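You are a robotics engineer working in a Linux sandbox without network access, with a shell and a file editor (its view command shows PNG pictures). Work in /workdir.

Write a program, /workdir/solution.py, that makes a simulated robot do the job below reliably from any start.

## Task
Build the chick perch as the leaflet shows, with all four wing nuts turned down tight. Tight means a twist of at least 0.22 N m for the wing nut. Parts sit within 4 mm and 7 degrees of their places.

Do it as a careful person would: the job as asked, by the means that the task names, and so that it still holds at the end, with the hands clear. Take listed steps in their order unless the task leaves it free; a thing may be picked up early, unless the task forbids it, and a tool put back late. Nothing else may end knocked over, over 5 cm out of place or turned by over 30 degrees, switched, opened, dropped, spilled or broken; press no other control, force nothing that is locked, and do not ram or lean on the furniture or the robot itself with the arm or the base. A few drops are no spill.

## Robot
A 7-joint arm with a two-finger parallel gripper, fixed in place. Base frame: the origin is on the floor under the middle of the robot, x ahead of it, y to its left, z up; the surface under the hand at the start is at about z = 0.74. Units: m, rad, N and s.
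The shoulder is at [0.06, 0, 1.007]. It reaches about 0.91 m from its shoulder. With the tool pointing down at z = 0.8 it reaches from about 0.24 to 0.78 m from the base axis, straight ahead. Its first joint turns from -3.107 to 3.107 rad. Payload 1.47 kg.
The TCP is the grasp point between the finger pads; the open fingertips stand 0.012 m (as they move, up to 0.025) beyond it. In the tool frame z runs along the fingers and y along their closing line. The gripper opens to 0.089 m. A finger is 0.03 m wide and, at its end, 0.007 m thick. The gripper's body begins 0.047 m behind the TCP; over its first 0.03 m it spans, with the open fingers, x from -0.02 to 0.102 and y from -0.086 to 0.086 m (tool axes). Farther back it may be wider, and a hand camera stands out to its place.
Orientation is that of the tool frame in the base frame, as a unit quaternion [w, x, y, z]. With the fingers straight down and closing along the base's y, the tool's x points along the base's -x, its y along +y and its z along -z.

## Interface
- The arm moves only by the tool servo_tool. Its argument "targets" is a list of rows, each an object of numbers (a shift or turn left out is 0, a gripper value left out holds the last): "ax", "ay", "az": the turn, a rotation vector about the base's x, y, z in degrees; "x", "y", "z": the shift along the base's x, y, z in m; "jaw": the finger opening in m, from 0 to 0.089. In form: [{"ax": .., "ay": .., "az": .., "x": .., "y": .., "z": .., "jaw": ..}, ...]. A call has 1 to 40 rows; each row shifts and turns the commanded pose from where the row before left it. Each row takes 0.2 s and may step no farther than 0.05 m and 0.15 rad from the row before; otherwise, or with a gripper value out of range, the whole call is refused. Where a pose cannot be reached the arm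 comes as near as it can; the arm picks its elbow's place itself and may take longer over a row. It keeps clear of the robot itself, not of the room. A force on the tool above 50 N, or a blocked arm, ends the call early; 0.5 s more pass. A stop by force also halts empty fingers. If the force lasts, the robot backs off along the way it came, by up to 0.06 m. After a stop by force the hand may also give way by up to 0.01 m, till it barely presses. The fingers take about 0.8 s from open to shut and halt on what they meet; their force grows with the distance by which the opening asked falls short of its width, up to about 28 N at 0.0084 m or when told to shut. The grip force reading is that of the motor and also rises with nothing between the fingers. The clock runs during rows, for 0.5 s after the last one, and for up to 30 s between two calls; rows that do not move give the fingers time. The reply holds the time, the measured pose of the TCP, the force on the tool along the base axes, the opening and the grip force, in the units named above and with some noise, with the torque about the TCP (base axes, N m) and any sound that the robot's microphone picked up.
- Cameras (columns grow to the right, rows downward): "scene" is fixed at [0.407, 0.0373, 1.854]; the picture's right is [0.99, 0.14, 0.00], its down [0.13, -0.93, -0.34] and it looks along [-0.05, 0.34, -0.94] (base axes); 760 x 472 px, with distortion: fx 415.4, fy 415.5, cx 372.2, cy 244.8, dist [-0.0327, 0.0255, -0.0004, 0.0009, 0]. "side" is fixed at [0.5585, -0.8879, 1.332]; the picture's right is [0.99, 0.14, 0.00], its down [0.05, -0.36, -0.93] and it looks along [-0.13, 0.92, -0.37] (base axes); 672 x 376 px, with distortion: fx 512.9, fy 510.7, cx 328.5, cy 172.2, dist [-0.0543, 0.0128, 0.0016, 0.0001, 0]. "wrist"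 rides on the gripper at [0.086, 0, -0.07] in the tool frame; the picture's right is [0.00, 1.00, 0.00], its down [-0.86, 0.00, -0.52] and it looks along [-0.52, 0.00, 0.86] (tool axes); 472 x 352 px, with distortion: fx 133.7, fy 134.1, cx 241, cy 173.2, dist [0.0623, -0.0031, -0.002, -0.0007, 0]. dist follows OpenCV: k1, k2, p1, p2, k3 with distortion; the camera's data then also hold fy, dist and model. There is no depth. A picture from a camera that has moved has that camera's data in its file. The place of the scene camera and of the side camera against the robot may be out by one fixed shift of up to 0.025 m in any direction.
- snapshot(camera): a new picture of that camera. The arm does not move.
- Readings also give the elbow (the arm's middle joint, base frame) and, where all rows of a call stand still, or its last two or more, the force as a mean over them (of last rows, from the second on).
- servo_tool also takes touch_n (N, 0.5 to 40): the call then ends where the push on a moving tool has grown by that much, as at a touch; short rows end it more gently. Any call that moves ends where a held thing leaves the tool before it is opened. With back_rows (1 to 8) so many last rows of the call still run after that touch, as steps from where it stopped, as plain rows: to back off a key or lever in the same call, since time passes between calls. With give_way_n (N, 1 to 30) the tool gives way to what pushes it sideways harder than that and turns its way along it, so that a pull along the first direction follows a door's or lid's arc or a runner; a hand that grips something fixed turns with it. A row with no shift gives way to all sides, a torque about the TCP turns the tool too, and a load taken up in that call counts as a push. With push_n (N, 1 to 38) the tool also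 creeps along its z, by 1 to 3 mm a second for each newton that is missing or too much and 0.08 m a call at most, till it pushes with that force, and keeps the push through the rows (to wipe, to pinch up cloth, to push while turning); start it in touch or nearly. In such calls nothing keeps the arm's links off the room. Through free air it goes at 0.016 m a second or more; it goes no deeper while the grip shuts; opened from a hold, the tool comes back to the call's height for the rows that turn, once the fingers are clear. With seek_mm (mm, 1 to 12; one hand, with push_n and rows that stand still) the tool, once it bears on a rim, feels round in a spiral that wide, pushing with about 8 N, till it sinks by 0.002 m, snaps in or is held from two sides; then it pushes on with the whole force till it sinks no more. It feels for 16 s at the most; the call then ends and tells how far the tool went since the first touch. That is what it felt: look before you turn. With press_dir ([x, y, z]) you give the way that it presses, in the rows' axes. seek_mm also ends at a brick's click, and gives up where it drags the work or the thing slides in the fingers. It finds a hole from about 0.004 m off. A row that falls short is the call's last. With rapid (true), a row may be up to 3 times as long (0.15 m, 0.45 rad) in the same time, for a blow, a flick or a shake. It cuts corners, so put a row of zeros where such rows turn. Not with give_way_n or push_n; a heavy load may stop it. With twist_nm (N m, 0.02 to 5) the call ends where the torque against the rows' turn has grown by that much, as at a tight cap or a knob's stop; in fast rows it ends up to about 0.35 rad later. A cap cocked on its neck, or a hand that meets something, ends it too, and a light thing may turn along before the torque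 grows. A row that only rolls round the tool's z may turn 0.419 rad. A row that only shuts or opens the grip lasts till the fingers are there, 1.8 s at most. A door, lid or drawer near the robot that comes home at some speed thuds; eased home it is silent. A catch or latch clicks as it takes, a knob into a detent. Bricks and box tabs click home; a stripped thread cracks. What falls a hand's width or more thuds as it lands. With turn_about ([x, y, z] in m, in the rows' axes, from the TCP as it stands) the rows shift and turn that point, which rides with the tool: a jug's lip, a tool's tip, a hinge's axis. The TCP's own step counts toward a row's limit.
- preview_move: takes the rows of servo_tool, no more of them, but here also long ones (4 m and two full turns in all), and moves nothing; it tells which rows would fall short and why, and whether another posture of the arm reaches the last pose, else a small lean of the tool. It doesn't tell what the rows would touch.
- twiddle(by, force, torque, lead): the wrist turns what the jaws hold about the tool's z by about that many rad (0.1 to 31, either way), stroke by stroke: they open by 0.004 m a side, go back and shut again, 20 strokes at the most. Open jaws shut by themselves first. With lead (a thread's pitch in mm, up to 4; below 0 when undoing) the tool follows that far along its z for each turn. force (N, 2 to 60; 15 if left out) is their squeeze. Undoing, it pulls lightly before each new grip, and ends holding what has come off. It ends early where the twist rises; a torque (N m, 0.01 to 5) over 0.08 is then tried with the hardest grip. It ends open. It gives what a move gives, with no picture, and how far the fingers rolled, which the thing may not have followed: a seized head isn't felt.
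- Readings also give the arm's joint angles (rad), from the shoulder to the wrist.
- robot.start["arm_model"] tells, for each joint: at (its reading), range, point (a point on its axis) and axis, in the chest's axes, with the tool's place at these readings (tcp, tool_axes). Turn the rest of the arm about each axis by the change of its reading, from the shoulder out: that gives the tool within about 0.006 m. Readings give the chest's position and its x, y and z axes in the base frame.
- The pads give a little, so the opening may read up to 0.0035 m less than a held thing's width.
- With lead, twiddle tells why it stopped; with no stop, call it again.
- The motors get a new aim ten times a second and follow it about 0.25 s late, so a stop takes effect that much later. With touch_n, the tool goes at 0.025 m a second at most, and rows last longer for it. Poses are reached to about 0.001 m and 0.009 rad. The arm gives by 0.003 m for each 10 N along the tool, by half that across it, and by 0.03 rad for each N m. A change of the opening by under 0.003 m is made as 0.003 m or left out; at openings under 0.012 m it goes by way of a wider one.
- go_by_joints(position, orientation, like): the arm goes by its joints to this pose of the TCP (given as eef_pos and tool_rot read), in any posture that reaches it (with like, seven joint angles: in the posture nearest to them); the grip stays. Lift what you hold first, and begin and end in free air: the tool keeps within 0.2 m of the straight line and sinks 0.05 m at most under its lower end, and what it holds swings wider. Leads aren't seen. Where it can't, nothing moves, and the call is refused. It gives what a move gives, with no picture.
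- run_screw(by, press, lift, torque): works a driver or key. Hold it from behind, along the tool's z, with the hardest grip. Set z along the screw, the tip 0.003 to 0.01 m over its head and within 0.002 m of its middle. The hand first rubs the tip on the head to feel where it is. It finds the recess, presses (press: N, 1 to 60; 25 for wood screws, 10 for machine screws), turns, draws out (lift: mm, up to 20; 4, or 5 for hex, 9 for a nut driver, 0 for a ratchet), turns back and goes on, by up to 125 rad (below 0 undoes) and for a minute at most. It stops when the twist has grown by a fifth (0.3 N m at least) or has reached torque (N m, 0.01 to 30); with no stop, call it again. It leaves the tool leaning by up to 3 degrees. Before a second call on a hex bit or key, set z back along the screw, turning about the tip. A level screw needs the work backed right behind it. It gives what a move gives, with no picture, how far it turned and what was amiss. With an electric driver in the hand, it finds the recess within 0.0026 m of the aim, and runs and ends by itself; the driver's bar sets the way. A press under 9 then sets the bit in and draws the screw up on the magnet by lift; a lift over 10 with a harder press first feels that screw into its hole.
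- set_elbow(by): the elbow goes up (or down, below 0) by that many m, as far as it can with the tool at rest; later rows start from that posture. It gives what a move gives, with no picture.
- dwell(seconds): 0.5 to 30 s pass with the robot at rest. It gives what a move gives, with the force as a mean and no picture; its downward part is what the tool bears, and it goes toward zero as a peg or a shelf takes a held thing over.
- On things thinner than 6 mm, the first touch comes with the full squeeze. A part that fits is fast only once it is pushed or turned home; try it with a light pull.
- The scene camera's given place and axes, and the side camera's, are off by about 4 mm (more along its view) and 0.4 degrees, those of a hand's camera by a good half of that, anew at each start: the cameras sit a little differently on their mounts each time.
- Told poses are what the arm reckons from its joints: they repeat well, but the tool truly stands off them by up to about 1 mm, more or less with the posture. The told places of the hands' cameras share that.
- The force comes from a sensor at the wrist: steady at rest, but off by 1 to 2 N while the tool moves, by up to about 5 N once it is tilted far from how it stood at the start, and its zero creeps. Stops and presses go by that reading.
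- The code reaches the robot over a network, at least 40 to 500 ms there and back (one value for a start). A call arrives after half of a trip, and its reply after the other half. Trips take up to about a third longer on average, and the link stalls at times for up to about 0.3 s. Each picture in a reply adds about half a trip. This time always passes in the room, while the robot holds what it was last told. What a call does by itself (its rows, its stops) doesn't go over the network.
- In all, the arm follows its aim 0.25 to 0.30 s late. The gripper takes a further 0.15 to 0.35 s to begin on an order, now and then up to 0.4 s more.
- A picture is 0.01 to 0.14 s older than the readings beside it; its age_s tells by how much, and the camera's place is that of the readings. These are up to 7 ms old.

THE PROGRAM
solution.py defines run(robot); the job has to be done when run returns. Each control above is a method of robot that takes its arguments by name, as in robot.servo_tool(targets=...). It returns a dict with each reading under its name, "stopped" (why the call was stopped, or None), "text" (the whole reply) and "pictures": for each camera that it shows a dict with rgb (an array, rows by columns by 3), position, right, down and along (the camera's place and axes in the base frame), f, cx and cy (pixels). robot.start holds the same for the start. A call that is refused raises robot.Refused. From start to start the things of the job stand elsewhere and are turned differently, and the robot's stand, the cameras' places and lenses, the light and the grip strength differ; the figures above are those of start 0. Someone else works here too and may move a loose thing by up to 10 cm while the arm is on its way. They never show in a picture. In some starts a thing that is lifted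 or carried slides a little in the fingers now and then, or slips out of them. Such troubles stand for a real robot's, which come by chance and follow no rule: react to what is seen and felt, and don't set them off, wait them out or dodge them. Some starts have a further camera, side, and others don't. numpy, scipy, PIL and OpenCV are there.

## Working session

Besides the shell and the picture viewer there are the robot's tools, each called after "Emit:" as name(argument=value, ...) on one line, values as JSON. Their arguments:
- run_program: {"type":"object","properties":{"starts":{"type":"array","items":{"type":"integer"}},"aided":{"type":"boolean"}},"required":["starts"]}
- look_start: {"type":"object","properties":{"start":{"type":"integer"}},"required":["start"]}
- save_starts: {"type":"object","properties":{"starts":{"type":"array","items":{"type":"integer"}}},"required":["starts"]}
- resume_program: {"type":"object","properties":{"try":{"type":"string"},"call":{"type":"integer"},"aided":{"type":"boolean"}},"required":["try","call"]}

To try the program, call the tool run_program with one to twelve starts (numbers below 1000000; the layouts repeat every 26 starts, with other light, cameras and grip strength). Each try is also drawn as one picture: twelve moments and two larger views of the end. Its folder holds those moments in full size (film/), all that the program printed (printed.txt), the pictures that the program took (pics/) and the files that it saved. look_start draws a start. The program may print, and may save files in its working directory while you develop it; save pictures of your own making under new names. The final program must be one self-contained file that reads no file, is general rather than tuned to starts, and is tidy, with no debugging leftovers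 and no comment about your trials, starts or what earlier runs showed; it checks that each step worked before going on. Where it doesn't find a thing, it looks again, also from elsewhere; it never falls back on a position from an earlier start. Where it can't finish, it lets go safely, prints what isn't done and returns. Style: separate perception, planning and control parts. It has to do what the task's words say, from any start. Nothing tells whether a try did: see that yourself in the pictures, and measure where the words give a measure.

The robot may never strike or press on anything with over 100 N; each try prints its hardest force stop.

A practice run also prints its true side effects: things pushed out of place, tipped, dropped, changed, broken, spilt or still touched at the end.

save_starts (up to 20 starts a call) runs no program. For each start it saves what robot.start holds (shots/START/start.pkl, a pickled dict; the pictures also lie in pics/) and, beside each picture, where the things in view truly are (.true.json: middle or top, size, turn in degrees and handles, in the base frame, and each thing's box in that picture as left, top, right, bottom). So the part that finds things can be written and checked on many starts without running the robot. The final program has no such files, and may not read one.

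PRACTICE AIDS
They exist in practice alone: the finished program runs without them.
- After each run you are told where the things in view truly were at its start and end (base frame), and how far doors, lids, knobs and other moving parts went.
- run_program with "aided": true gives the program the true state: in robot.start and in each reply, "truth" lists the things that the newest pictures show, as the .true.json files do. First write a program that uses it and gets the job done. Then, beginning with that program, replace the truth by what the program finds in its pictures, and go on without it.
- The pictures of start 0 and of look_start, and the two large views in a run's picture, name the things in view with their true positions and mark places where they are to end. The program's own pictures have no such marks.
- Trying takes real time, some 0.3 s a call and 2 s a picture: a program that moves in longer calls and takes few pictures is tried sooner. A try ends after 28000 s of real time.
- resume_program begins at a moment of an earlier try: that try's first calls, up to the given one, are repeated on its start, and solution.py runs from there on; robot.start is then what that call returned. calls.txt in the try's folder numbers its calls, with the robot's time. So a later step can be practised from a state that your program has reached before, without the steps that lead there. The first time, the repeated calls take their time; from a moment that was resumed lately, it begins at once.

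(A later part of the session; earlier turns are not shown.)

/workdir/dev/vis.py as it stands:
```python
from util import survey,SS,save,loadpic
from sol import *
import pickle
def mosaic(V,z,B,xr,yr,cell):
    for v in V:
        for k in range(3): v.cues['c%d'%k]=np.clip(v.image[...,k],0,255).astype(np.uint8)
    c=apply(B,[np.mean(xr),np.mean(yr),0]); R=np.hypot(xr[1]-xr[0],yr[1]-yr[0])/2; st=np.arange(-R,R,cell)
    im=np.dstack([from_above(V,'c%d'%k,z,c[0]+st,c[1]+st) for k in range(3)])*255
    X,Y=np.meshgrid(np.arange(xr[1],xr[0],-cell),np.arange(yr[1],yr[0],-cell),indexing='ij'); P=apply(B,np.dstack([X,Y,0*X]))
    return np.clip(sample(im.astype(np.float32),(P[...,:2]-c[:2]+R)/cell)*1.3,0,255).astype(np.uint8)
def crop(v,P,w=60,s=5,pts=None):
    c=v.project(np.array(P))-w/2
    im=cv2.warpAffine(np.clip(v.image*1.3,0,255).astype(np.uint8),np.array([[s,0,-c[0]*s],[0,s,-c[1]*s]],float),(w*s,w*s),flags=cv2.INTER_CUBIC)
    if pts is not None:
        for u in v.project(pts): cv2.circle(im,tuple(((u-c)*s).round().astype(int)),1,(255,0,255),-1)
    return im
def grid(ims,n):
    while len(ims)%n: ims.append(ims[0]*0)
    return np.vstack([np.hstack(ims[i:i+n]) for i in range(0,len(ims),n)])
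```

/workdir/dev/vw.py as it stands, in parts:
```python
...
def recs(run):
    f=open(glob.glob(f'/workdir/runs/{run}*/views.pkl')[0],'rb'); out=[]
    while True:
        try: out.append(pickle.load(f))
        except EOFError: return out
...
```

```bash
cd /workdir/dev; cat src/g_job.py
```

```text
# ======================================================================================
# The job
# ======================================================================================

ATTEMPTS = 6
TIGHT_TWIST = 0.4
CLEAR_OF_WINGS, ROUND_THE_HUB = 0.048, 0.021            # openings of the fingers about a wing nut
WING_LAG = 33 * DEG                                     # how far pads round the hub turn before they meet the wings


class Worker:
    """Finds, fetches and carries parts; what it holds rides on the tool at self.grip."""

    def __init__(self, robot):
        self.arm, self.scene = Arm(robot), Scene()
        self.held, self.grip, self.width = None, None, None

    # ---------------------------------------------------------------- moving

    def outline(self):
        """Points on the hand and on what it holds, in the tool frame."""
        hand = hand_skin(round(self.arm.gap, 3))
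        return np.vstack([hand, apply(self.grip, self.held.shape.skin)]) if self.held else hand

    def obstacles(self):
        return self.scene.without(self.held)

    def go(self, goal):
        """Takes the tool to a pose by a clear way."""
        arm = self.arm
        for _ in range(3):
            arm.follow(*travel(arm.aim, goal, self.outline(), self.obstacles()))
            self.check_hold()
            arm.raise_elbow()
            if (abs(step_between(arm.tool, goal)) < 6 * SLACK).all():
                return
        raise Setback("the arm does not get to its goal")

    def check_hold(self):
        if self.held:
            self.held.pose = self.arm.tool @ self.grip
            if self.arm.gap < max(0.001, self.width / 4):
                self.lose()

    def lose(self):
        thing, self.held = self.held, None
        thing.pose = standing(*thing.place[:2])
        thing.lost = True
        raise Setback(f"the {thing.shape.name} slipped out of the fingers")

    # ---------------------------------------------------------------- looking

    def look_from(self, eye):
        """A view from as near to eye as the camera gets."""
        tool = viewpoint(eye, self.outline(), self.obstacles())
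        if tool is not None:
            self.go(tool)
        return self.arm.look()

    def look_round(self):
        """Views of the whole table from high above."""
        bearings = np.arange(-40, 111, 30) * DEG
        views = []
        for bearing in bearings[::1 if azimuth(place_of(self.arm.tool)) < bearings.mean() else -1]:
            self.go(from_polar([0.42, bearing, 1.09, 0, 0, -30 * DEG]))
            views.append(self.arm.look())
        return views

    def survey(self):
        """Finds the table, the base and all the parts, and learns the camera's true mount from the base."""
        scene = self.scene
        self.arm.unwind()
        views = self.look_round()
        scene.trace_table(views)
        for shape in (BASE, LEAFLET):
            found = scene.sightings(shape, views, scene.table.mean((0, 1)), 0.7, [])
            if found:
                scene.add(shape, found[0].pose)
        scene.base = next((thing for thing in scene.things if thing.shape is BASE), None)
        if scene.base is None:
            raise Setback("the base is not to be seen")
        scene.move_base(fit(BASE, scene.base.pose, views, [], (0.01, 0.01, 0, 0, 0, 0.05), (5, 4, 3, 2)).pose)
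        close = []
        for roll, tilt in ((-140, 0), (-70, 0), (0, 25), (70, 0), (140, 0)):
            self.go(hand_down(scene.base.place + 0.2 * UP, azimuth(scene.base.place) + roll * DEG, tilt * DEG))
            close.append(self.arm.look())
        close += [self.look_from(eye) for eye in survey_eyes(scene)]
        scene.move_base(fit(BASE, scene.base.pose, close, [], (0.01, 0.01, 0.001, 0, 0, 0.05),
                            (5, 4, 3, 2, 1.5, 1.5), calibrate=True).pose)
        self.arm.mount = inv(close[0].told) @ close[0].camera
        for view in views:
            view.camera = view.told @ self.arm.mount
        scene.take_stock(views + close)

    def look_again(self, thing):
        """Checks from close by where a loose thing stands, and hunts for it if it is gone."""
        scene = self.scene
        for height, span in ((0.115, 0.02), (0.25, 0.2)):
            if not thing.lost or span > 0.1:
                view = self.look_from(thing.place + (thing.shape.height + height + 0.9 * thing.shape.radius) * UP)
                found = scene.sightings(thing.shape, [view], thing.place, span, scene.without(thing), thing.place[2])
                if found:
                    thing.pose, thing.lost = scene.refined(thing, found[0].pose, [view]), False
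                    return view if span < 0.1 else self.look_again(thing)
        raise Setback(f"the {thing.shape.name} is not to be seen")

    def sight_base(self, views, about):
        """Brings the base's pose up to date, most exactly round a point."""
        scene = self.scene
        pose, score = fit(BASE, scene.base.pose, views, scene.without(scene.base),
                          (0.002, 0.002, 0.0006, 0, 0, 0.012), pivot=shift(*about))
        scene.move_base(pose)

    def sight_held(self, view):
        """Brings the held thing's pose in the hand up to date."""
        thing = self.held
        spread = (0.0005, 0.0002, 0.003, 0, 0, 0)
        if thing.shape.radius > 0.1:
            spread = (0.001, 0.0004, 0.003, 0.005, 0.03, 0.005)
        pose, score = fit(thing.shape, view.tool @ self.grip, [view], [], spread, (5, 3, 2, 1.5), pivot=view.tool)
        self.grip = inv(view.tool) @ pose
        thing.pose = pose

    # ---------------------------------------------------------------- taking and letting go

    def take(self, thing, holds, seats):
        """Picks a thing up so that it can be put onto one of the seats; False if there is no such grasp."""
        arm, scene = self.arm, self.scene
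        views = [self.look_again(thing)]
        grasp = transfer(thing, holds, seats, scene.without(thing), thing.shunned)
        if grasp is None:
            return False
        above = thing.place[2] + thing.shape.height + 0.008 - apply(grasp.tool, hand_skin(grasp.opening))[:, 2].min()
        self.go(within_reach(to_polar(shift(z=above) @ grasp.tool)))
        arm.send([grasp.opening])
        views.append(arm.look())
        before = thing.pose
        thing.pose = scene.refined(thing, before, views)
        if not shows(thing, views[-1], scene.without(thing)):
            thing.pose, thing.lost = before, True
            raise Setback(f"the {thing.shape.name} is no longer where it was")
        goal = thing.pose @ inv(before) @ grasp.tool
        arm.settle(shift(z=arm.aim[2, 3] - goal[2, 3]) @ goal)
        retreat = pieces(np.r_[above * UP, 0, 0, 0], 0.01)
        if not any(arm.lower_to(goal[2, 3], 4, 0.003) for _ in range(2)) and arm.height > goal[2, 3] + 0.002:
            thing.shunned.append(grasp.tool)
            arm.send(retreat)
            raise Setback(f"the hand met something on its way to the {thing.shape.name}")
        arm.send([0.0])
        if not -0.005 < arm.gap - grasp.width < 0.003 or arm.gap < 0.001:
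            thing.shunned.append(grasp.tool)
            arm.send([grasp.opening, *retreat])
            raise Setback(f"the fingers did not close well on the {thing.shape.name}")
        miss = apply(inv(arm.tool), place_of(goal))         # the pads make up for it only along their closing line
        self.held, self.width, self.grip = thing, grasp.width, shift(miss[0], 0, miss[2]) @ grasp.grip
        arm.feel(0.025 * UP, 8, 0.005)
        self.check_hold()
        return True

    def let_go(self):
        """Opens the fingers a little and lifts them off the thing."""
        arm, thing = self.arm, self.held
        thing.pose, self.held = arm.tool @ self.grip, None
        arm.send([arm.gap + 2 * SPARES[1] + 0.001])
        top = apply(thing.pose, thing.shape.skin)[:, 2].max()
        arm.feel(max(0.005, top + 0.012 - apply(arm.tool, self.outline())[:, 2].min()) * UP, 5, 0.005)

    def set_down(self):
        """Stands the held thing on a free part of the table."""
        thing = self.held
        spot = free_spot(self.scene, thing)
        seat = seating(self.grip, self.width, spun(spot, twists_of(thing.shape)), self.obstacles())
        tool = (spot if seat is None else seat) @ inv(self.grip)
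        self.go(shift(z=0.02) @ tool)
        self.arm.lower_to(tool[2, 3] - 0.008, 3)
        self.let_go()
        thing.pose = standing(*thing.place[:2], yaw_of(thing.pose))

    def fetch(self, shape, seats):
        """Picks up the handiest loose part of a kind; one that is hard to get at is first moved."""
        scene = self.scene
        if not scene.loose(shape):
            raise Setback(f"no {shape.name} is to be seen")

        def effort(thing):
            grasp = transfer(thing, HOLDS[shape], seats, scene.without(thing), thing.shunned)
            return 20 * thing.lost + (10 if grasp is None else grasp.cost)

        thing = min(scene.loose(shape), key=effort)
        if not self.take(thing, HOLDS[shape], seats):
            if not self.take(thing, ROUGH_HOLDS[shape], spun(free_spot(scene, thing), twists_of(shape))):
                thing.shunned.clear()
                raise Setback(f"the {shape.name} cannot be got at")
            self.set_down()
            thing.shunned.clear()
            if not self.take(thing, HOLDS[shape], seats):
                raise Setback(f"the {shape.name} cannot be taken squarely")


def twists_of(shape):
    return (0, 180) if shape.radius > 0.1 else ALL_ROUND


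class Builder(Worker):
    """Carries out the leaflet's steps."""

    def present(self, shape, owner, seat, twists, mouth):
        """Fetches a part and holds it just over the mouth that lies so high above its seat on the owner.

        Gives the part's pose at the seat.
        """
        arm, scene = self.arm, self.scene
        if not self.held:
            self.fetch(shape, spun(owner.pose @ seat, twists))
        chosen = seating(self.grip, self.width, spun(owner.pose @ seat, twists), self.obstacles())
        if chosen is None:
            raise Setback(f"the {shape.name} cannot be brought to its place")
        seat = inv(owner.pose) @ chosen
        views = []
        for rise, back in ((0.035, 0.05), (0.007, 0.0)):
            tool = shift(z=mouth + rise) @ owner.pose @ seat @ inv(self.grip)
            self.go(self.clear_above(shift(*-back * tool[:2, 0]) @ tool) if back else tool)
            views.append(arm.look())
            self.check_hold()
            self.sight_held(views[-1])
            self.sight_base(views, apply(owner.pose, place_of(seat)))
            if owner is not scene.base:
                owner.pose = fit(owner.shape, owner.pose, views, scene.without(owner), (0.002, 0.001, 0.0003, 0, 0, 0.005),
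                                 (3, 2, 1.5), pivot=owner.pose @ shift(*place_of(seat))).pose
        return owner.pose @ seat

    def clear_above(self, tool):
        """The pose, raised as far as it takes to be clear."""
        for rise in np.arange(0, 0.2, 0.01):
            raised = within_reach(to_polar(shift(z=rise) @ tool))
            if room(raised, self.outline(), self.obstacles()) > 0.01:
                break
        return raised

    def hover(self, pose, point=(0, 0, 0), lift=0.0):
        """Lifts the held thing a little and sets it over a pose, most exactly at a point of it."""
        arm = self.arm
        tool = pose @ inv(self.grip)
        tool[2, 3] = arm.aim[2, 3] + lift
        if lift:
            arm.follow([shift(z=lift) @ arm.aim], [tool])
        arm.settle(tool)
        lever = apply(self.grip, point)
        arm.settle(shift(*((tool - arm.tool)[:2, :3] @ lever)) @ tool)

    def work_in(self, seat, touch, near=0.004):
        """Lowers the held thing to its seat, and feels round for the way on wherever it is held up."""
        arm = self.arm
        floor = (seat @ inv(self.grip))[2, 3]
        aim, least, lift = seat, np.inf, 0.0
        while True:
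            self.hover(aim, lift=lift)
            arm.lower_to(floor - 0.003, touch)
            if near < arm.height - floor < least - 0.004:
                arm.lower_to(floor - 0.003, touch + 2, 0.001)
            self.check_hold()
            left = arm.height - floor
            if left <= near:
                return
            if left < least - 0.004:
                middle, least, steps = aim, left, iter(spiral(3))
            step, lift = next(steps, None), 0.003
            if step is None:
                raise Setback(f"the {self.held.shape.name} does not go in")
            aim = shift(*step * GRID) @ middle

    def confirm(self, thing, seat):
        """Looks whether a thing that was let go sits at its seat, and if so counts it as built in."""
        view = self.arm.look()
        pose, score = fit(thing.shape, seat, [view], self.scene.without(thing), (0.0015, 0.0015, 0.003, 0, 0, 0.01))
        thing.pose, thing.loose = shift(z=seat[2, 3] - pose[2, 3]) @ pose, False
        self.scene.built.append(thing)

    def lay_pale_rail(self):
        seat = self.present(PALE_RAIL, self.scene.base, standing(NOTCH_X, 0, 90 * DEG, NOTCH_Z), (0, 180),
                            RUNNER_Z - NOTCH_Z)
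        thing = self.held
        self.work_in(seat, 3)
        self.let_go()
        self.confirm(thing, seat)

    def set_peg(self, side):
        arm = self.arm
        rail = self.scene.built_in(PALE_RAIL, NOTCH_X)
        hole = side * HOLE_Y * np.sign(rail.pose[:3, 0] @ self.scene.base.pose[:3, 1])
        early = 0.007
        seat = self.present(PEG, rail, shift(hole, 0, RAIL_Z - PEG_HEAD + early), ALL_ROUND, PEG_HEAD - early)
        thing = self.held
        self.work_in(shift(z=0.019) @ seat, 5)
        seat[:2, 3] = apply(self.scene.base.pose, [NOTCH_X, side * HOLE_Y, 0])[:2]
        self.work_in(shift(z=0.002) @ seat, 5, 0.005)
        self.let_go()
        seat = shift(z=-early) @ seat
        top = apply(seat, [0, 0, PEG.height])
        press = hand_down(top + fingertip(0.0) * UP, yaw_of(arm.tool))
        arm.send([0.0, *pieces(step_between(arm.aim, shift(z=0.02) @ press), 0.01)])
        arm.lower_to(press[2, 3] - 0.006, 14)
        proud = arm.height - press[2, 3]
        arm.send([*pieces(np.r_[0.02 * UP, 0, 0, 0], 0.01), 0.04])
        self.confirm(thing, seat)
        if proud > 0.003:
            raise Setback("the peg stands proud")

    def set_spacer(self, x, side, level):
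        foot = RUNNER_Z + level * SPACER_Z
        early = max(0.0, BOLT_TOP[x] - foot - 0.088)
        seat = self.present(SPACER, self.scene.base, shift(x, side * HOLE_Y, foot + early), ALL_ROUND,
                            BOLT_TOP[x] - foot - early)
        thing = self.held
        self.work_in(seat, 3, 0.006)
        self.let_go()
        self.confirm(thing, shift(z=-early) @ seat)

    def hang_rail(self, x, level):
        arm = self.arm
        foot = RUNNER_Z + level * SPACER_Z
        mouth = BOLT_TOP[x] - foot
        seat = self.present(STAINED_RAIL, self.scene.base, standing(x, 0, 90 * DEG, foot), (0, 180), mouth + 0.002)
        thing = self.held
        first = np.array([HOLE_Y * np.sign(self.grip[0, 0]), 0, 0])     # the hole on the camera's side goes on first
        pitch = turn(y=1.5 * DEG * np.sign(first[0]))
        aim, point, steps = seat @ pitch, first, iter(spiral(3))
        middle, floor, lift = aim, (seat @ inv(self.grip))[2, 3], 0.0
        unloaded = arm.torque
        while True:
            self.hover(aim, point, lift)
            arm.lower_to(floor + 0.01, 3)
            self.check_hold()
            if arm.height < floor + 0.013:
                break
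            if point is first:
                arm.send([np.r_[-GRID * UP, 0, 0, 0], STILL, STILL])
                if (arm.torque - unloaded) @ np.cross(seat[:3, :3] @ first, UP) < 0:
                    middle, point, steps = aim, -first, iter(spiral(3))
            step, lift = next(steps, None), 0.003
            if step is None:
                raise Setback("the rail does not go over the bolts")
            along, across = (seat[:2, :2].T @ step) * GRID
            if point is first:
                aim = shift(*step * GRID) @ middle
            else:
                aim = middle @ shift(along) @ shift(*first) @ turn(z=-across / (2 * first[0])) @ shift(*-first)
        self.work_in(aim @ inv(pitch), 5)
        self.let_go()
        self.confirm(thing, seat)

    def start_nut(self, seat):
        """Turns the held nut onto its bolt until a light pull no longer lifts it."""
        arm = self.arm
        floor = (seat @ inv(self.grip))[2, 3]
        for step in [np.zeros(2), *spiral(1)]:
            self.hover(shift(*step * 1.5 * GRID) @ seat)
            arm.rest()
            pulled = arm.force[2] - 1.2
            arm.lower_to(floor - 0.006, 3)
            arm.send(arm.rolling(-230 * DEG), push_n=4)
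            for way, touch in ((0.003, 6), (0.004, 2.5)):
                arm.feel(way * UP, touch, 0.001)
                arm.rest()
                self.check_hold()
                if arm.force[2] < pulled:
                    return
            arm.send(arm.rolling(230 * DEG))
        raise Setback("the wing nut does not take the thread")

    def screw_nut(self, x, side, level):
        arm, scene = self.arm, self.scene
        rail_top = RUNNER_Z + level * SPACER_Z + RAIL_Z
        bolt = shift(x, side * HOLE_Y, BOLT_TOP[x])
        self.fetch(NUT, spun(scene.base.pose @ bolt, ALL_ROUND))
        heading = azimuth(apply(scene.base.pose, place_of(bolt))) + 150 * DEG
        twist = heading - yaw_of(scene.base.pose @ inv(self.grip))
        seat = self.present(NUT, scene.base, bolt, (twist / DEG,), 0.0)
        thing = self.held
        self.start_nut(seat)
        thing.pose, thing.loose, self.held = arm.tool @ self.grip, False, None
        scene.built.append(thing)
        centre = np.r_[place_of(seat)[:2], scene.base.place[2] + rail_top + 0.003 + fingertip(0.016)]
        arm.send([CLEAR_OF_WINGS])
        arm.settle(hand_down(centre, yaw_of(arm.aim)))
        back = np.pi
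        for _ in range(16):
            if not arm.send([CLEAR_OF_WINGS, *arm.rolling(back), STILL, ROUND_THE_HUB, *arm.rolling(-np.pi - WING_LAG)],
                            twist_nm=0.15):
                break
            back = np.pi + WING_LAG
        else:
            raise Setback("the wing nut does not come to its seat")
        arm.send([CLEAR_OF_WINGS, *arm.rolling(WING_LAG), STILL, 0.0])
        arm.send(arm.rolling(-60 * DEG, 2 * DEG), twist_nm=TIGHT_TWIST)
        arm.send([CLEAR_OF_WINGS])
        thing.pose = standing(*centre[:2], yaw_of(arm.tool), scene.base.place[2] + rail_top)
        arm.feel(0.03 * UP, 5, 0.005)

    def plug(self, shape, x, twists):
        scene = self.scene
        rail = scene.built_in(STAINED_RAIL, x)
        seat = inv(rail.pose) @ standing(*rail.place[:2], yaw_of(scene.base.pose), rail.place[2] + RAIL_Z - STUB)
        seat = self.present(shape, rail, seat, twists, STUB)
        thing = self.held
        self.work_in(seat, 4)
        self.let_go()
        self.confirm(thing, seat)

    def steps(self):
        """The leaflet's steps in their order, as what each does and how."""
        sides = ((-1, "right"), (1, "left"))
        rows = ((FRONT_X, 1, "front"), (REAR_X, 2, "rear"))
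        yield "find the kit", self.survey
        yield "lay the pale rail in the notches", self.lay_pale_rail
        for side, hand in sides:
            yield f"set the {hand} peg", partial(self.set_peg, side)
        for (x, level, name), (side, hand) in product(
                ((REAR_X, 0, "first rear"), (FRONT_X, 0, "front"), (REAR_X, 1, "second rear")), sides):
            yield f"put the {name} {hand} spacer on its bolt", partial(self.set_spacer, x, side, level)
        for x, level, name in rows:
            yield f"put the {name} stained rail on its bolts", partial(self.hang_rail, x, level)
        for (x, level, name), (side, hand) in product(rows, sides):
            yield f"turn the {name} {hand} wing nut down tight", partial(self.screw_nut, x, side, level)
        yield "put the cup in the front rail", partial(self.plug, CUP, FRONT_X, (0, 90, 180, 270))
        yield "put the mirror in the rear rail", partial(self.plug, MIRROR, REAR_X, (-90,))

    def attempt(self, step):
        """Tries a step several times; gives what last went wrong, or None once it has worked."""
        for _ in range(ATTEMPTS):
            try:
                return step()
            except Setback as setback:
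                trouble = setback
                self.recover()
        return trouble

    def recover(self):
        if self.held:
            self.arm.feel(0.04 * UP, 6)
            self.set_down()

    def withdraw(self):
        polar = to_polar(self.arm.tool)
        self.go(within_reach([0.35, polar[1], 1.09, 0, 0, 0]))


def run(robot):
    builder = Builder(robot)
    steps = list(builder.steps())
    for index, (name, step) in enumerate(steps):
        trouble = builder.attempt(step)
        if trouble:
            print(f"Stopped: {trouble}. Not done: " + "; ".join(name for name, _ in steps[index:]) + ".")
            break
    else:
        print("The chick perch is built.")
    builder.withdraw()
```

```bash
cd /workdir/dev; cat harness.py build.sh lg.sh sm.py vw.py ed.py; ls ../runs | tail -30
```

```text
# ---- test harness (not part of the program) ----
import pickle as _pk, time as _time, traceback as _tb
np.set_printoptions(precision=1, suppress=True, linewidth=200)
_log = open('log.txt', 'w'); _vf = open('views.pkl', 'wb'); _S = dict(n=0, calls=0, truth=[], b=None, clock=0)
_NAMES = {'spacer': 'round spacer', 'peg': 'wooden peg', 'cup': 'treat cup', 'mirror': 'small mirror'}
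def L(*a): print(*a, file=_log, flush=True)
def _true(shape, pose):
    c = apply(pose, [0, 0, shape.height / 2]); n = _NAMES.get(shape.name, shape.name)
    ts = [t for t in _S['truth'] if t['name'] == n]
    if not ts: return ''
    t = min(ts, key=lambda t: norm(np.array(t['centre']) - c)); e = (c - t['centre']) * 1e3
    if norm(e) > 60: return 'notruth'
    dy = (yaw_of(pose) / DEG - t['yaw'] + 90) % 180 - 90 if shape.period else 0
    return f"err{e} yaw{dy:.1f} tilt{t['tilt']}"
class _Proxy:
    def __init__(s, r): s.r = r; s.start = r.start; s.Refused = r.Refused
    def __getattr__(s, name):
        def call(**kw):
            r = getattr(s.r, name)(**kw); _S['calls'] += 1
            if 'truth' in r and name == 'snapshot': _S['truth'] = r['truth']
            if 'eef_pos' in r:
                _S['clock'] = r['clock']
                rows = kw.get('targets', []); tot = np.array([sum(x.get(k, 0) for x in rows) for k in ('x', 'y', 'z', 'az')]) * [1e3, 1e3, 1e3, 1]
                L('      #%d' % _S['calls'], name[:5], len(rows), tot, [x['jaw'] for x in rows if 'jaw' in x] or '', {k: v for k, v in kw.items() if k != 'targets'} or '',
                  '->', np.array(r['eef_pos']) * 1e3, 'F', r.get('mean force', r['contact_force']), 'T', r['wrist_torque'], 'g', r['finger_gap'], 'q', np.round(np.array(r['joint angles'])[[0, 1, 2, 4, 6]] / DEG).astype(int),
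                  str(r['stopped'] or '')[:60], ' | '.join(l[:90] for l in r['text'].split('\n') if 'sound' in l or 'heard' in l or 'short' in l))
            if name == 'snapshot':
                p = dict(r['pictures']['wrist']); p['rgb'] = cv2.imencode('.png', p['rgb'])[1]; b = _S['b']
                _pk.dump(dict(pic=p, tool=b.arm.tool, gap=b.arm.gap, mount=b.arm.mount, truth=r.get('truth'), call=_S['calls'],
                              things=[(t.shape.name, t.pose, t.loose) for t in b.scene.things], held=b.held and (b.held.shape.name, b.grip)), _vf); _vf.flush()
                L('    view', _S['n'], '#%d' % _S['calls']); _S['n'] += 1
            return r
        return call
_fit = fit
def fit(shape, pose, views, things, spread, *a, **k):
    r = _fit(shape, pose, views, things, spread, *a, **k); piv = k.get('pivot'); piv = pose if piv is None else piv
    d = inv(piv) @ r.pose @ inv(pose) @ piv
    L('    fit', shape.name, len(views), 'score %.2f' % r.score, 'moved', place_of(d) * 1e3, turn_between(np.eye(4), d) / DEG, _true(shape, r.pose))
    return r
_sightings = Scene.sightings
def _s2(self, shape, *a, **k):
    r = _sightings(self, shape, *a, **k); L('    spot', shape.name, [round(float(x.score), 2) for x in r[:8]]); return r
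Scene.sightings = _s2
def _wrap(cls, name):
    f = getattr(cls, name)
    def g(self, *a, **k):
        L('  >', name, *[getattr(x, 'name', None) or getattr(getattr(x, 'shape', None), 'name', '') for x in a], 't=%.0f' % _S['clock'])
        try: return f(self, *a, **k)
        except Setback as e:
            if not getattr(e, 'told', 0): e.told = 1; L('!! SETBACK', e); print('#%d' % _S['calls'], name, e)
            raise
    setattr(cls, name, g)
for _n in ('take', 'let_go', 'set_down', 'look_again', 'present', 'work_in', 'confirm', 'start_nut', 'survey', 'lay_pale_rail', 'set_peg', 'set_spacer', 'hang_rail', 'screw_nut', 'plug'):
    if hasattr(Builder, _n): _wrap(Builder, _n)
_transfer = transfer
def transfer(*a, **k):
    g = _transfer(*a, **k)
    if g is not None: L('    grasp cost %.1f open %.0f lean %.0f' % (g.cost, g.opening * 1e3, np.arccos(min(1, -g.tool[2, 2])) / DEG))
    return g
_binit = Builder.__init__
def _b2(self, robot): _binit(self, robot); _S['b'] = self
Builder.__init__ = _b2
_run = run
def run(robot):
    t0 = _time.process_time()
    try: _run(_Proxy(robot))
    except Exception: L(_tb.format_exc()); print(_tb.format_exc()[-700:])
    print('cpu %.0f s, views %d, calls %d' % (_time.process_time() - t0, _S['n'], _S['calls']))
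#!/bin/bash
cd /workdir/dev; cat src/[a-z]_*.py > sol.py
if [ "$1" = test ]; then cat sol.py harness.py > ../solution.py; fi
if [ "$1" = final ]; then cp sol.py ../solution.py; fi
python3 -m pyflakes sol.py 2>/dev/null
#!/bin/bash
# lg.sh run step n from to
awk "/> $2/{f++} f==$3" /workdir/runs/$1*/log.txt | sed -E 's/^ +//; s/servo //; s/stopped in.*/STOP/; s/ q \[.*\]//; s/ +/ /g; s/\[ /[/g; s/\{|\}|'"'"'//g; s/touch_n: /t/; s/, / /g; s/-?0\. /0 /g; s/-?0\.\]/0]/g' | sed -n "$4,$5p" | cut -c1-150
import sys,re,glob
# per-step calls and probes
for d in sorted(glob.glob(f'/workdir/runs/{sys.argv[1]}*')):
    L=open(d+'/log.txt').read().split('\n'); out=[]; cur=None; n=0
    for l in L:
        m=re.match(r'  > (survey|lay_pale_rail|set_peg|set_spacer|hang_rail|screw_nut|plug)',l)
        if m: cur=[{'survey':'S','lay_pale_rail':'pale','set_peg':'peg','set_spacer':'sp','hang_rail':'rail','screw_nut':'nut','plug':'plug'}[m.group(1)],0,0,'']; out.append(cur)
        if l.startswith('      #') and cur:
            cur[1]+=1
            if 'touch_n' in l and 'stopped in' in l: cur[2]+=1
        if l.startswith('!!') and cur: cur[3]='!'
    print(d.split('/')[-1],' '.join(f"{a}{c}/{t}{e}" for a,c,t,e in out))
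from vis import *
import glob,sys
SH={s.name:s for s in (BASE,PALE_RAIL,STAINED_RAIL,SPACER,PEG,NUT,CUP,MIRROR,HOLDER,LEAFLET,ROBOT_FOOT)}
def recs(run):
    f=open(glob.glob(f'/workdir/runs/{run}*/views.pkl')[0],'rb'); out=[]
    while True:
        try: out.append(pickle.load(f))
        except EOFError: return out
def view(r,mount=None):
    p=dict(r['pic']); p['rgb']=cv2.imdecode(p['rgb'],1)
    return View(p,r['tool'],r['gap'],r['mount'] if mount is None else mount)
def edges(shape,pose,v,others=()):
    m=match_edges(shape,pose,v,list(others),2); return None if m is None else m[0]
def full(r,s=2,mark=True):
    v=view(r); im=cv2.resize(np.clip(v.image[:275]*1.25,0,255).astype(np.uint8),None,fx=s,fy=s,interpolation=cv2.INTER_CUBIC)
    if mark:
        th=[(SH[n],p) for n,p,l in r['things'] if n not in('robot','leaflet')]
        for sh,p in th:
            e=edges(sh,p,v,[t for t in th if t[1] is not p])
            if e is not None:
                for u in v.project(e): cv2.circle(im,tuple(((u+.5)*s-.5).round().astype(int)),0,(255,0,255),-1)
    return im
if __name__=='__main__':
    R=recs(sys.argv[1]); n=list(map(int,sys.argv[2:]))
    save('a',grid([full(R[i],2 if len(n)<=2 else 1.5 if len(n)<=6 else 1) for i in n],1 if len(n)==1 else 2 if len(n)<=6 else 3))
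def sub(f,old,new,n=1):
    p='/workdir/dev/'+(f if f.endswith('.py') else 'src/'+{'a':'a_geometry','b':'b_models','c':'c_perception','d':'d_scene','e':'e_planning','f':'f_control','g':'g_job','h':'h_steps'}[f]+'.py'); s=open(p).read()
    if isinstance(old,tuple):
        i=s.index(old[0]); j=s.index(old[1],i+1) if old[1] else len(s); s=s[:i]+new+s[j:]
    else:
        assert s.count(old)>=1,('missing',old); assert n==0 or s.count(old)==n,('count',s.count(old),old); s=s.replace(old,new)
    open(p,'w').write(s)
004_start7
005_start20
006_start20
007_start20
008_start20
009_start20
010_start20
011_start20
012_start20
013_start20
014_start20
015_start20
016_start20
017_start20
018_start6
019_start0
019_start101
019_start11
019_start121
019_start19
019_start28
019_start35
019_start44
019_start65
019_start76
020_start6
021_start6
022_start6
023_start1
023_start20
```

```bash
cd /workdir/dev; python3 sm.py 023; grep -n "SETBACK" ../runs/023_start1/log.txt; grep -n "#39[0-9] \|#40[0-9] " ../runs/023_start1/log.txt | cut -c1-260; cat ../runs/023_start1/printed.txt
```

```text
023_start1 S52/0 pale17/1 peg17/1 peg24/4 sp15/1 sp15/1 sp11/1 sp12/1 sp13/1 sp11/1 rail19/1 rail16/1 nut32/1 nut29/1 nut4/0! nut5/0! nut44/2 nut45/2 plug14/1 plug15/1
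023_start20 S39/0 pale8/2! pale2/0! pale2/0! pale2/0! pale2/0! pale3/0!
698:!! SETBACK the wing nut is no longer where it was
716:!! SETBACK the arm does not get to its goal
683:      #390 servo 32 [ 196.5 -474.6  -92.2  -70.8]   -> [ 661.1 -199.3  810. ] F [-0.25, -0.34, 0.56] T [0.07, -0.08, 0.02] g 0.0475 q [  0  45 -20   5  96]  
689:      #392 servo 3 [-0.2  0.3  0.  -0.1]   -> [ 661.1 -199.3  810.1] F [-0.49, -0.27, 0.83] T [0.05, -0.09, 0.03] g 0.0475 q [  0  45 -20   5  96]  
694:      #394 servo 29 [-22.5 -65.6 -18.8 115.6]   -> [ 638.4 -264.8  791.5] F [-0.04, -0.32, 0.94] T [0.04, -0.03, 0.02] g 0.0475 q [-28  43   4  -3 -24]  
695:      #395 servo 1 [0. 0. 0. 0.] [0.055]  -> [ 638.3 -264.8  791.5] F [-0.14, -0.2, 1.0] T [0.03, -0.04, 0.02] g 0.0557 q [-28  43   4  -3 -24]  
702:      #397 servo 21 [-168.9  160.9   18.7   36.3]   -> [ 469.8 -103.9  810.1] F [-0.1, -0.37, 0.71] T [0.01, -0.04, 0.02] g 0.0557 q [-29   4  13  16 -68]  
708:      #399 servo 3 [-0.1 -0.4  0.  -0. ]   -> [ 469.8 -104.   810.3] F [-0.44, -0.14, 1.0] T [0.02, -0.05, 0.01] g 0.0557 q [-29   4  13  16 -68]  
713:      #401 servo 36 [  45.3   27.4  -15.8 -161.7]   -> [518.3 -79.  799.8] F [0.08, -2.76, 9.16] T [-0.11, -0.28, -0.01] g 0.0568 q [-15  14   5  -3 117]  
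714:      #402 servo 9 [-3.2  1.8 -5.3  0. ]   -> [517.9 -78.9 798.1] F [2.52, -4.53, 13.27] T [-0.14, -0.43, -0.01] g 0.0581 q [-14  14   5  -2 117]  
715:      #403 servo 11 [-2.8  1.7 -3.6  0. ]   -> [509.4 -73.8 802.5] F [-0.9, -0.2, 2.3] T [0.07, -0.17, 0.03] g 0.0557 q [-14  13   5  -2 117] stopped in row 10: the force on the tool passed its limit at 
720:      #404 servo 35 [-40.8 -29.3   7.8 161.7]   -> [ 468.6 -103.4  810.4] F [-0.1, -0.4, 0.79] T [0.04, -0.03, 0.03] g 0.0557 q [-26   4  10  17 -69]  
723:      #406 servo 17 [ 14.6  49.8 116.6 -44.2]   -> [483.4 -54.1 926.4] F [-0.01, -0.65, 1.17] T [0.09, 0.09, 0.05] g 0.0557 q [-30 -21  25  23 -17]  
728:      #408 servo 17 [ -72.3  -38.8 -116.7   44.7]   -> [410.8 -92.1 810. ] F [-0.16, -0.54, 0.78] T [0.03, -0.04, 0.02] g 0.0557 q [-21  -6   5  19 -72]  
#396 take the wing nut is no longer where it was
#403 take the arm does not get to its goal
The chick perch is built.
cpu 36 s, views 138, calls 548
```

```bash
cd /workdir/dev; sed -n 680,745p ../runs/023_start1/log.txt | cut -c1-200; python3 - <<'E'
from vw import *
R=recs('023_start1')
print([(i,r['call']) for i,r in enumerate(R) if 388<r['call']<412])
E
```

```text
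  > screw_nut    t=844
  > take wing nut   t=844
  > look_again wing nut t=844
      #390 servo 32 [ 196.5 -474.6  -92.2  -70.8]   -> [ 661.1 -199.3  810. ] F [-0.25, -0.34, 0.56] T [0.07, -0.08, 0.02] g 0.0475 q [  0  45 -20   5  96]  
    view 106 #391
    spot wing nut [0.75]
    fit wing nut 1 score 0.84 moved [0.3 0.2 0. ] [-0.   0.   3.4] err[-1.   0.3  0.3] yaw0.1 tilt0
  > take wing nut   t=851
  > look_again wing nut t=851
      #392 servo 3 [-0.2  0.3  0.  -0.1]   -> [ 661.1 -199.3  810.1] F [-0.49, -0.27, 0.83] T [0.05, -0.09, 0.03] g 0.0475 q [  0  45 -20   5  96]  
    view 107 #393
    spot wing nut [0.72]
    fit wing nut 1 score 0.84 moved [-0.  -0.1  0. ] [-0.   0.   3.7] err[-0.9  0.3  0.3] yaw0.4 tilt0
    grasp cost 1.2 open 55 lean 0
      #394 servo 29 [-22.5 -65.6 -18.8 115.6]   -> [ 638.4 -264.8  791.5] F [-0.04, -0.32, 0.94] T [0.04, -0.03, 0.02] g 0.0475 q [-28  43   4  -3 -24]  
      #395 servo 1 [0. 0. 0. 0.] [0.055]  -> [ 638.3 -264.8  791.5] F [-0.14, -0.2, 1.0] T [0.03, -0.04, 0.02] g 0.0557 q [-28  43   4  -3 -24]  
    view 108 #396
    fit wing nut 2 score 0.70 moved [ 0.5  0.  -0.1] [0. 0. 0.] err[-0.9  0.7  0.2] yaw0.4 tilt0
!! SETBACK the wing nut is no longer where it was
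  > screw_nut    t=861
  > take wing nut   t=861
  > look_again wing nut t=861
      #397 servo 21 [-168.9  160.9   18.7   36.3]   -> [ 469.8 -103.9  810.1] F [-0.1, -0.37, 0.71] T [0.01, -0.04, 0.02] g 0.0557 q [-29   4  13  16 -68]  
    view 109 #398
    spot wing nut [0.56]
    fit wing nut 1 score 0.75 moved [-0.3 -0.2  0. ] [-0.  -0.   0.2] notruth
  > take wing nut   t=866
  > look_again wing nut t=866
      #399 servo 3 [-0.1 -0.4  0.  -0. ]   -> [ 469.8 -104.   810.3] F [-0.44, -0.14, 1.0] T [0.02, -0.05, 0.01] g 0.0557 q [-29   4  13  16 -68]  
    view 110 #400
    spot wing nut [0.57]
    fit wing nut 1 score 0.73 moved [0.2 0.1 0. ] [-0.   0.   0.4] notruth
    grasp cost 2.2 open 10 lean 0
      #401 servo 36 [  45.3   27.4  -15.8 -161.7]   -> [518.3 -79.  799.8] F [0.08, -2.76, 9.16] T [-0.11, -0.28, -0.01] g 0.0568 q [-15  14   5  -3 117]  
      #402 servo 9 [-3.2  1.8 -5.3  0. ]   -> [517.9 -78.9 798.1] F [2.52, -4.53, 13.27] T [-0.14, -0.43, -0.01] g 0.0581 q [-14  14   5  -2 117]  
      #403 servo 11 [-2.8  1.7 -3.6  0. ]   -> [509.4 -73.8 802.5] F [-0.9, -0.2, 2.3] T [0.07, -0.17, 0.03] g 0.0557 q [-14  13   5  -2 117] stopped in row 10: the force on the tool passed its limit 
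!! SETBACK the arm does not get to its goal
  > screw_nut    t=883
  > take wing nut   t=883
  > look_again wing nut t=883
      #404 servo 35 [-40.8 -29.3   7.8 161.7]   -> [ 468.6 -103.4  810.4] F [-0.1, -0.4, 0.79] T [0.04, -0.03, 0.03] g 0.0557 q [-26   4  10  17 -69]  
    view 111 #405
    spot wing nut []
      #406 servo 17 [ 14.6  49.8 116.6 -44.2]   -> [483.4 -54.1 926.4] F [-0.01, -0.65, 1.17] T [0.09, 0.09, 0.05] g 0.0557 q [-30 -21  25  23 -17]  
    view 112 #407
    spot wing nut [0.33]
    fit wing nut 1 score 0.60 moved [-0.1 -0.5 -0. ] [ 0. -0.  2.] notruth
  > look_again wing nut t=895
      #408 servo 17 [ -72.3  -38.8 -116.7   44.7]   -> [410.8 -92.1 810. ] F [-0.16, -0.54, 0.78] T [0.03, -0.04, 0.02] g 0.0557 q [-21  -6   5  19 -72]  
    view 113 #409
    spot wing nut [0.8, 0.15]
    fit wing nut 1 score 0.81 moved [-0.   0.1  0. ] [-0.  -0.   3.1] notruth
  > take wing nut   t=899
  > look_again wing nut t=899
      #410 servo 3 [ 0.  -0.   0.  -0.1]   -> [410.6 -92.3 809.9] F [-0.15, -0.23, 1.15] T [0.02, 0.02, 0.02] g 0.0557 q [-21  -6   4  20 -73]  
    view 114 #411
    spot wing nut [0.8, 0.15]
    fit wing nut 1 score 0.78 moved [-0.2  0.1  0. ] [-0. -0.  3.] notruth
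    grasp cost 1.3 open 32 lean 15
      #412 servo 38 [  54.8   39.3  -12.7 -145.4]   -> [465.7 -52.8 797.1] F [0.07, -0.11, 0.9] T [-0.05, -0.01, 0.02] g 0.0557 q [-34   6  22  24  78]  
      #413 servo 1 [0. 0. 0. 0.] [0.032]  -> [465.7 -52.8 797.1] F [-0.14, 0.01, 1.15] T [-0.05, -0.03, 0.02] g 0.0323 q [-34   6  22  24  78]  
    view 115 #414
    fit wing nut 2 score 0.74 moved [ 0.1 -0.1  0.1] [-0.   0.   0.1] notruth
    fit wing nut 1 score 0.77 moved [0.1 0.  0.1] [0. 0. 0.] notruth
      #415 servo 2 [0.1 0.  0.  0.1]   -> [465.7 -52.8 797.1] F [-0.2, 0.1, 1.1] T [-0.04, -0.02, 0.02] g 0.0323 q [-34   6  22  24  78]  
      #416 servo 9 [  0.    0.  -26.6   0. ]  {'touch_n': 4} -> [465.5 -52.8 769.5] F [-0.2, -0.4, 1.2] T [0.01, -0.01, 0.02] g 0.0323 q [-37  12  25  23  78]  
[(106, 391), (107, 393), (108, 396), (109, 398), (110, 400), (111, 405), (112, 407), (113, 409), (114, 411)]
```

```bash
cd /workdir/dev; python3 vw.py 023_start1 107 108 110 112; sed -n '/> lay_pale_rail/,$p' ../runs/023_start20/log.txt | head -50 | cut -c1-200
```

```text
  > lay_pale_rail t=133
  > present pale rail base    t=133
    grasp cost 0.8 open 40 lean 0
  > take pale rail   t=133
  > look_again pale rail t=133
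      #70 servo 34 [-188.   779.8   23.7   81.1]   -> [412.6 279.2 921. ] F [-0.27, -0.03, -0.28] T [0.04, 0.01, 0.03] g 0.0887 q [ 24 -15  16  12  -9]  
    view 30 #71
    spot pale rail [0.79]
    fit pale rail 1 score 1.00 moved [-2.8 -0.   0.1] [ 0.   0.  -0.4] err[ 1.1 -0.7  1. ] yaw-0.4 tilt0
    grasp cost 0.8 open 40 lean 0
      #72 servo 15 [  64.    26.5 -130.   -37.3]   -> [476.9 306.3 791.9] F [0.63, -0.55, -0.18] T [0.11, 0.08, 0.01] g 0.0887 q [ 20  25  17 -11  44]  
      #73 servo 1 [0. 0. 0. 0.] [0.04]  -> [481.9 302.5 801.2] F [-0.97, -6.62, 10.94] T [-0.56, 0.18, -0.01] g 0.0422 q [ 20  24  17 -11  45]  
    view 31 #74
    fit pale rail 2 score 0.95 moved [ 0.  -0.3  0.1] [ 0.   0.  -0.1] err[ 1.1 -1.   1.1] yaw-0.5 tilt0
    fit pale rail 1 score 0.95 moved [ 0.3 -0.   0.1] [ 0.  0. -0.] err[ 1.4 -1.1  1.3] yaw-0.5 tilt0
      #75 servo 2 [-4.2  2.6  0.  -0.1]   -> [473.4 309.6 794.1] F [-0.8, -0.8, 5.7] T [-0.08, 0.1, 0.0] g 0.0401 q [ 20  24  17 -11  45]  
      #76 servo 2 [ 3.1 -3.3  5.9 -0. ]   -> [475.9 305.5 797.2] F [0.6, -0.6, -0.4] T [0.08, 0.1, 0.02] g 0.0394 q [ 19  24  18 -10  44]  
      #77 servo 10 [  0.    0.  -29.6   0. ]  {'touch_n': 4} -> [476.3 305.5 794.1] F [0.3, -1.0, 0.4] T [0.08, 0.08, 0.0] g 0.0401 q [ 19  24  17 -11  44] stopped in row 4: the force on the tool chan
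      #78 servo 9 [  0.    0.  -25.3   0. ]  {'touch_n': 4} -> [476.3 305.9 794.1] F [0.0, -0.9, 0.2] T [0.09, 0.04, 0.01] g 0.0401 q [ 19  24  17 -11  44] stopped in row 3: the force on the tool chan
      #79 servo 3 [ 0.   0.  23.5  0. ]   -> [476.3 305.6 818. ] F [0.3, -0.8, 0.0] T [0.1, 0.04, 0.02] g 0.0394 q [19 21 18 -9 43]  
!! SETBACK the hand met something on its way to the pale rail
  > lay_pale_rail t=162
  > present pale rail base    t=162
    grasp cost 1.0 open 40 lean 0
  > take pale rail   t=162
  > look_again pale rail t=162
      #80 servo 14 [-63.2 -26.4 104.3  37.4]   -> [412.9 279.4 922. ] F [0.08, 0.1, -0.13] T [0.0, 0.02, 0.02] g 0.0394 q [ 23 -15  17  14 -11]  
    view 32 #81
    spot pale rail []
      #82 servo 7 [  0.    0.  135.   -0.1]   -> [ 413.1  278.5 1057.2] F [-0.16, 0.07, -0.36] T [-0.02, -0.02, -0.01] g 0.0394 q [ 22 -27  15  12  -9]  
    view 33 #83
    spot pale rail []
!! SETBACK the pale rail is not to be seen
  > lay_pale_rail t=168
  > present pale rail base    t=168
    grasp cost 1.0 open 40 lean 0
  > take pale rail   t=168
  > look_again pale rail t=168
      #84 servo 7 [   0.     0.2 -135.    -0.1]   -> [412.9 279.4 921.7] F [-0.05, -0.14, -0.29] T [0.06, -0.01, 0.04] g 0.0394 q [ 23 -15  17  14 -11]  
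    view 34 #85
    spot pale rail []
      #86 servo 7 [  0.    0.  135.   -0.1]   -> [ 412.8  278.9 1057.5] F [-0.11, 0.1, -0.27] T [0.01, 0.01, 0.02] g 0.0394 q [ 22 -27  14  12  -9]  
    view 35 #87
    spot pale rail []
!! SETBACK the pale rail is not to be seen
  > lay_pale_rail t=174
  > present pale rail base    t=174
    grasp cost 1.0 open 40 lean 0
  > take pale rail   t=174
  > look_again pale rail t=174
```

View /workdir/dev/v/a.png

```text
The path /workdir/dev/v/a.png does not exist. Please provide a valid path.
```

```bash
cd /workdir/dev; cat vis.py util.py; ls v | head; ls ../v 2>/dev/null | head
```

```text
from util import survey,SS,save,loadpic
from sol import *
import pickle
def mosaic(V,z,B,xr,yr,cell):
    for v in V:
        for k in range(3): v.cues['c%d'%k]=np.clip(v.image[...,k],0,255).astype(np.uint8)
    c=apply(B,[np.mean(xr),np.mean(yr),0]); R=np.hypot(xr[1]-xr[0],yr[1]-yr[0])/2; st=np.arange(-R,R,cell)
    im=np.dstack([from_above(V,'c%d'%k,z,c[0]+st,c[1]+st) for k in range(3)])*255
    X,Y=np.meshgrid(np.arange(xr[1],xr[0],-cell),np.arange(yr[1],yr[0],-cell),indexing='ij'); P=apply(B,np.dstack([X,Y,0*X]))
    return np.clip(sample(im.astype(np.float32),(P[...,:2]-c[:2]+R)/cell)*1.3,0,255).astype(np.uint8)
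def crop(v,P,w=60,s=5,pts=None):
    c=v.project(np.array(P))-w/2
    im=cv2.warpAffine(np.clip(v.image*1.3,0,255).astype(np.uint8),np.array([[s,0,-c[0]*s],[0,s,-c[1]*s]],float),(w*s,w*s),flags=cv2.INTER_CUBIC)
    if pts is not None:
        for u in v.project(pts): cv2.circle(im,tuple(((u-c)*s).round().astype(int)),1,(255,0,255),-1)
    return im
def grid(ims,n):
    while len(ims)%n: ims.append(ims[0]*0)
    return np.vstack([np.hstack(ims[i:i+n]) for i in range(0,len(ims),n)])
import pickle,cv2,json,numpy as np,glob,os
def load(s): return pickle.load(open(f'/workdir/shots/{s}/start.pkl','rb'))
def truth(s):
    th={}
    for c in ('scene','side','wrist'):
        for t in json.load(open(f'/workdir/shots/{s}/pics/000_{c}.true.json'))['things']:
            th[(t['name'],tuple(t['centre']))]=t
    return list(th.values())
def loadpic(path):
    p=json.load(open(path.replace('.png','.json')))
    p['rgb']=cv2.imread(path)[:,:,::-1].copy()
    for k in ('position','right','down','along','dist'): p[k]=np.array(p[k],float)
    return p
def proj(p,X):
    X=np.asarray(X,float)-p['position']
    z=X@p['along']; x=X@p['right']/z; y=X@p['down']/z
    k1,k2,p1,p2,k3=p['dist']; r2=x*x+y*y
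    g=1+k1*r2+k2*r2*r2+k3*r2**3
    xd=x*g+2*p1*x*y+p2*(r2+2*x*x); yd=y*g+p1*(r2+2*y*y)+2*p2*x*y
    return np.stack([p['f']*xd+p['cx'],p['fy']*yd+p['cy']],-1)
def ray(p,uv):
    uv=np.asarray(uv,float).reshape(-1,1,2)
    K=np.array([[p['f'],0,p['cx']],[0,p['fy'],p['cy']],[0,0,1]])
    n=cv2.undistortPointsIter(uv,K,np.array(p['dist'],float),None,None,(3,50,1e-9)).reshape(-1,2)
    d=n[:,:1]*p['right']+n[:,1:]*p['down']+p['along']
    return d/np.linalg.norm(d,axis=1,keepdims=True)
def onz(p,uv,z):
    d=ray(p,uv); return p['position']+d*((z-p['position'][2])/d[:,2:3])
def ortho(p,z,x0,x1,y0,y1,res):
    xs=np.arange(x1,x0,-res); ys=np.arange(y1,y0,-res)
    X,Y=np.meshgrid(xs,ys,indexing='ij')
    uv=proj(p,np.stack([X,Y,np.full_like(X,z)],-1)).astype(np.float32)
    return cv2.remap(p['rgb'],uv[...,0],uv[...,1],cv2.INTER_CUBIC)
def save(name,rgb,s=1):
    if s!=1: rgb=cv2.resize(rgb,None,fx=s,fy=s,interpolation=cv2.INTER_CUBIC)
    cv2.imwrite('/workdir/v/'+name+'.png',rgb[:,:,::-1])
def tri(obs):
    A=np.zeros((3,3));b=np.zeros(3)
    for p,uv in obs:
        d=ray(p,uv)[0]; M=np.eye(3)-np.outer(d,d); A+=M; b+=M@p['position']
    X=np.linalg.solve(A,b)
    return X,[float(np.linalg.norm(proj(p,X)-uv)) for p,uv in obs]
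def basepose(s):
    c=[t for t in truth(s%26) if t['name']=='treat cup'][0]; a=np.radians(c['yaw']+90)
    R=np.array([[np.cos(a),-np.sin(a),0],[np.sin(a),np.cos(a),0],[0,0,1]])
    t=np.array(c['centre'])-R@[0.1,-0.35,0]; t[2]=0
    return R,t
def survey(s):
    f=sorted(glob.glob(f'/workdir/runs/01[89]_start{s}/views.pkl'))[-1]
    views,B,tr=pickle.load(open(f,'rb'))
    for tag,T,p in views:
        p['rgb']=cv2.imdecode(p['rgb'],1)
        for k in ('position','right','down','along','dist'): p[k]=np.array(p[k],float)
    return views,B,tr
SS=[6,0,11,19,28,35,44,65,76,101,121]
a.png
b.png
c.png
g0.png
g12.png
g18.png
g24.png
g6.png
lay.pngls: cannot access 'v': No such file or directory
```

View /workdir/v/a.png

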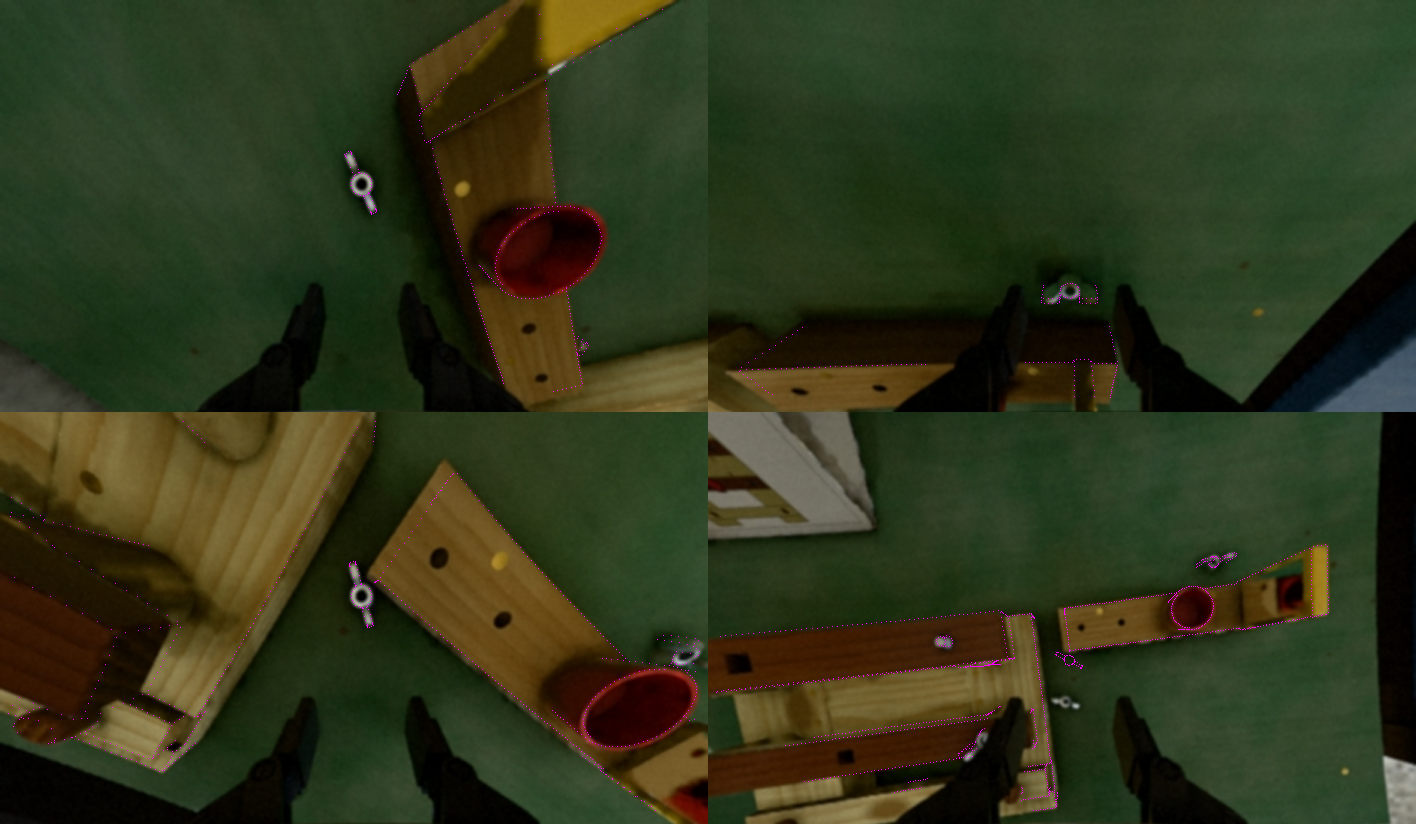

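```bash
cd /workdir/dev; python3 vw.py 023_start20 30 31 32 33
```

```text
(no output)
```

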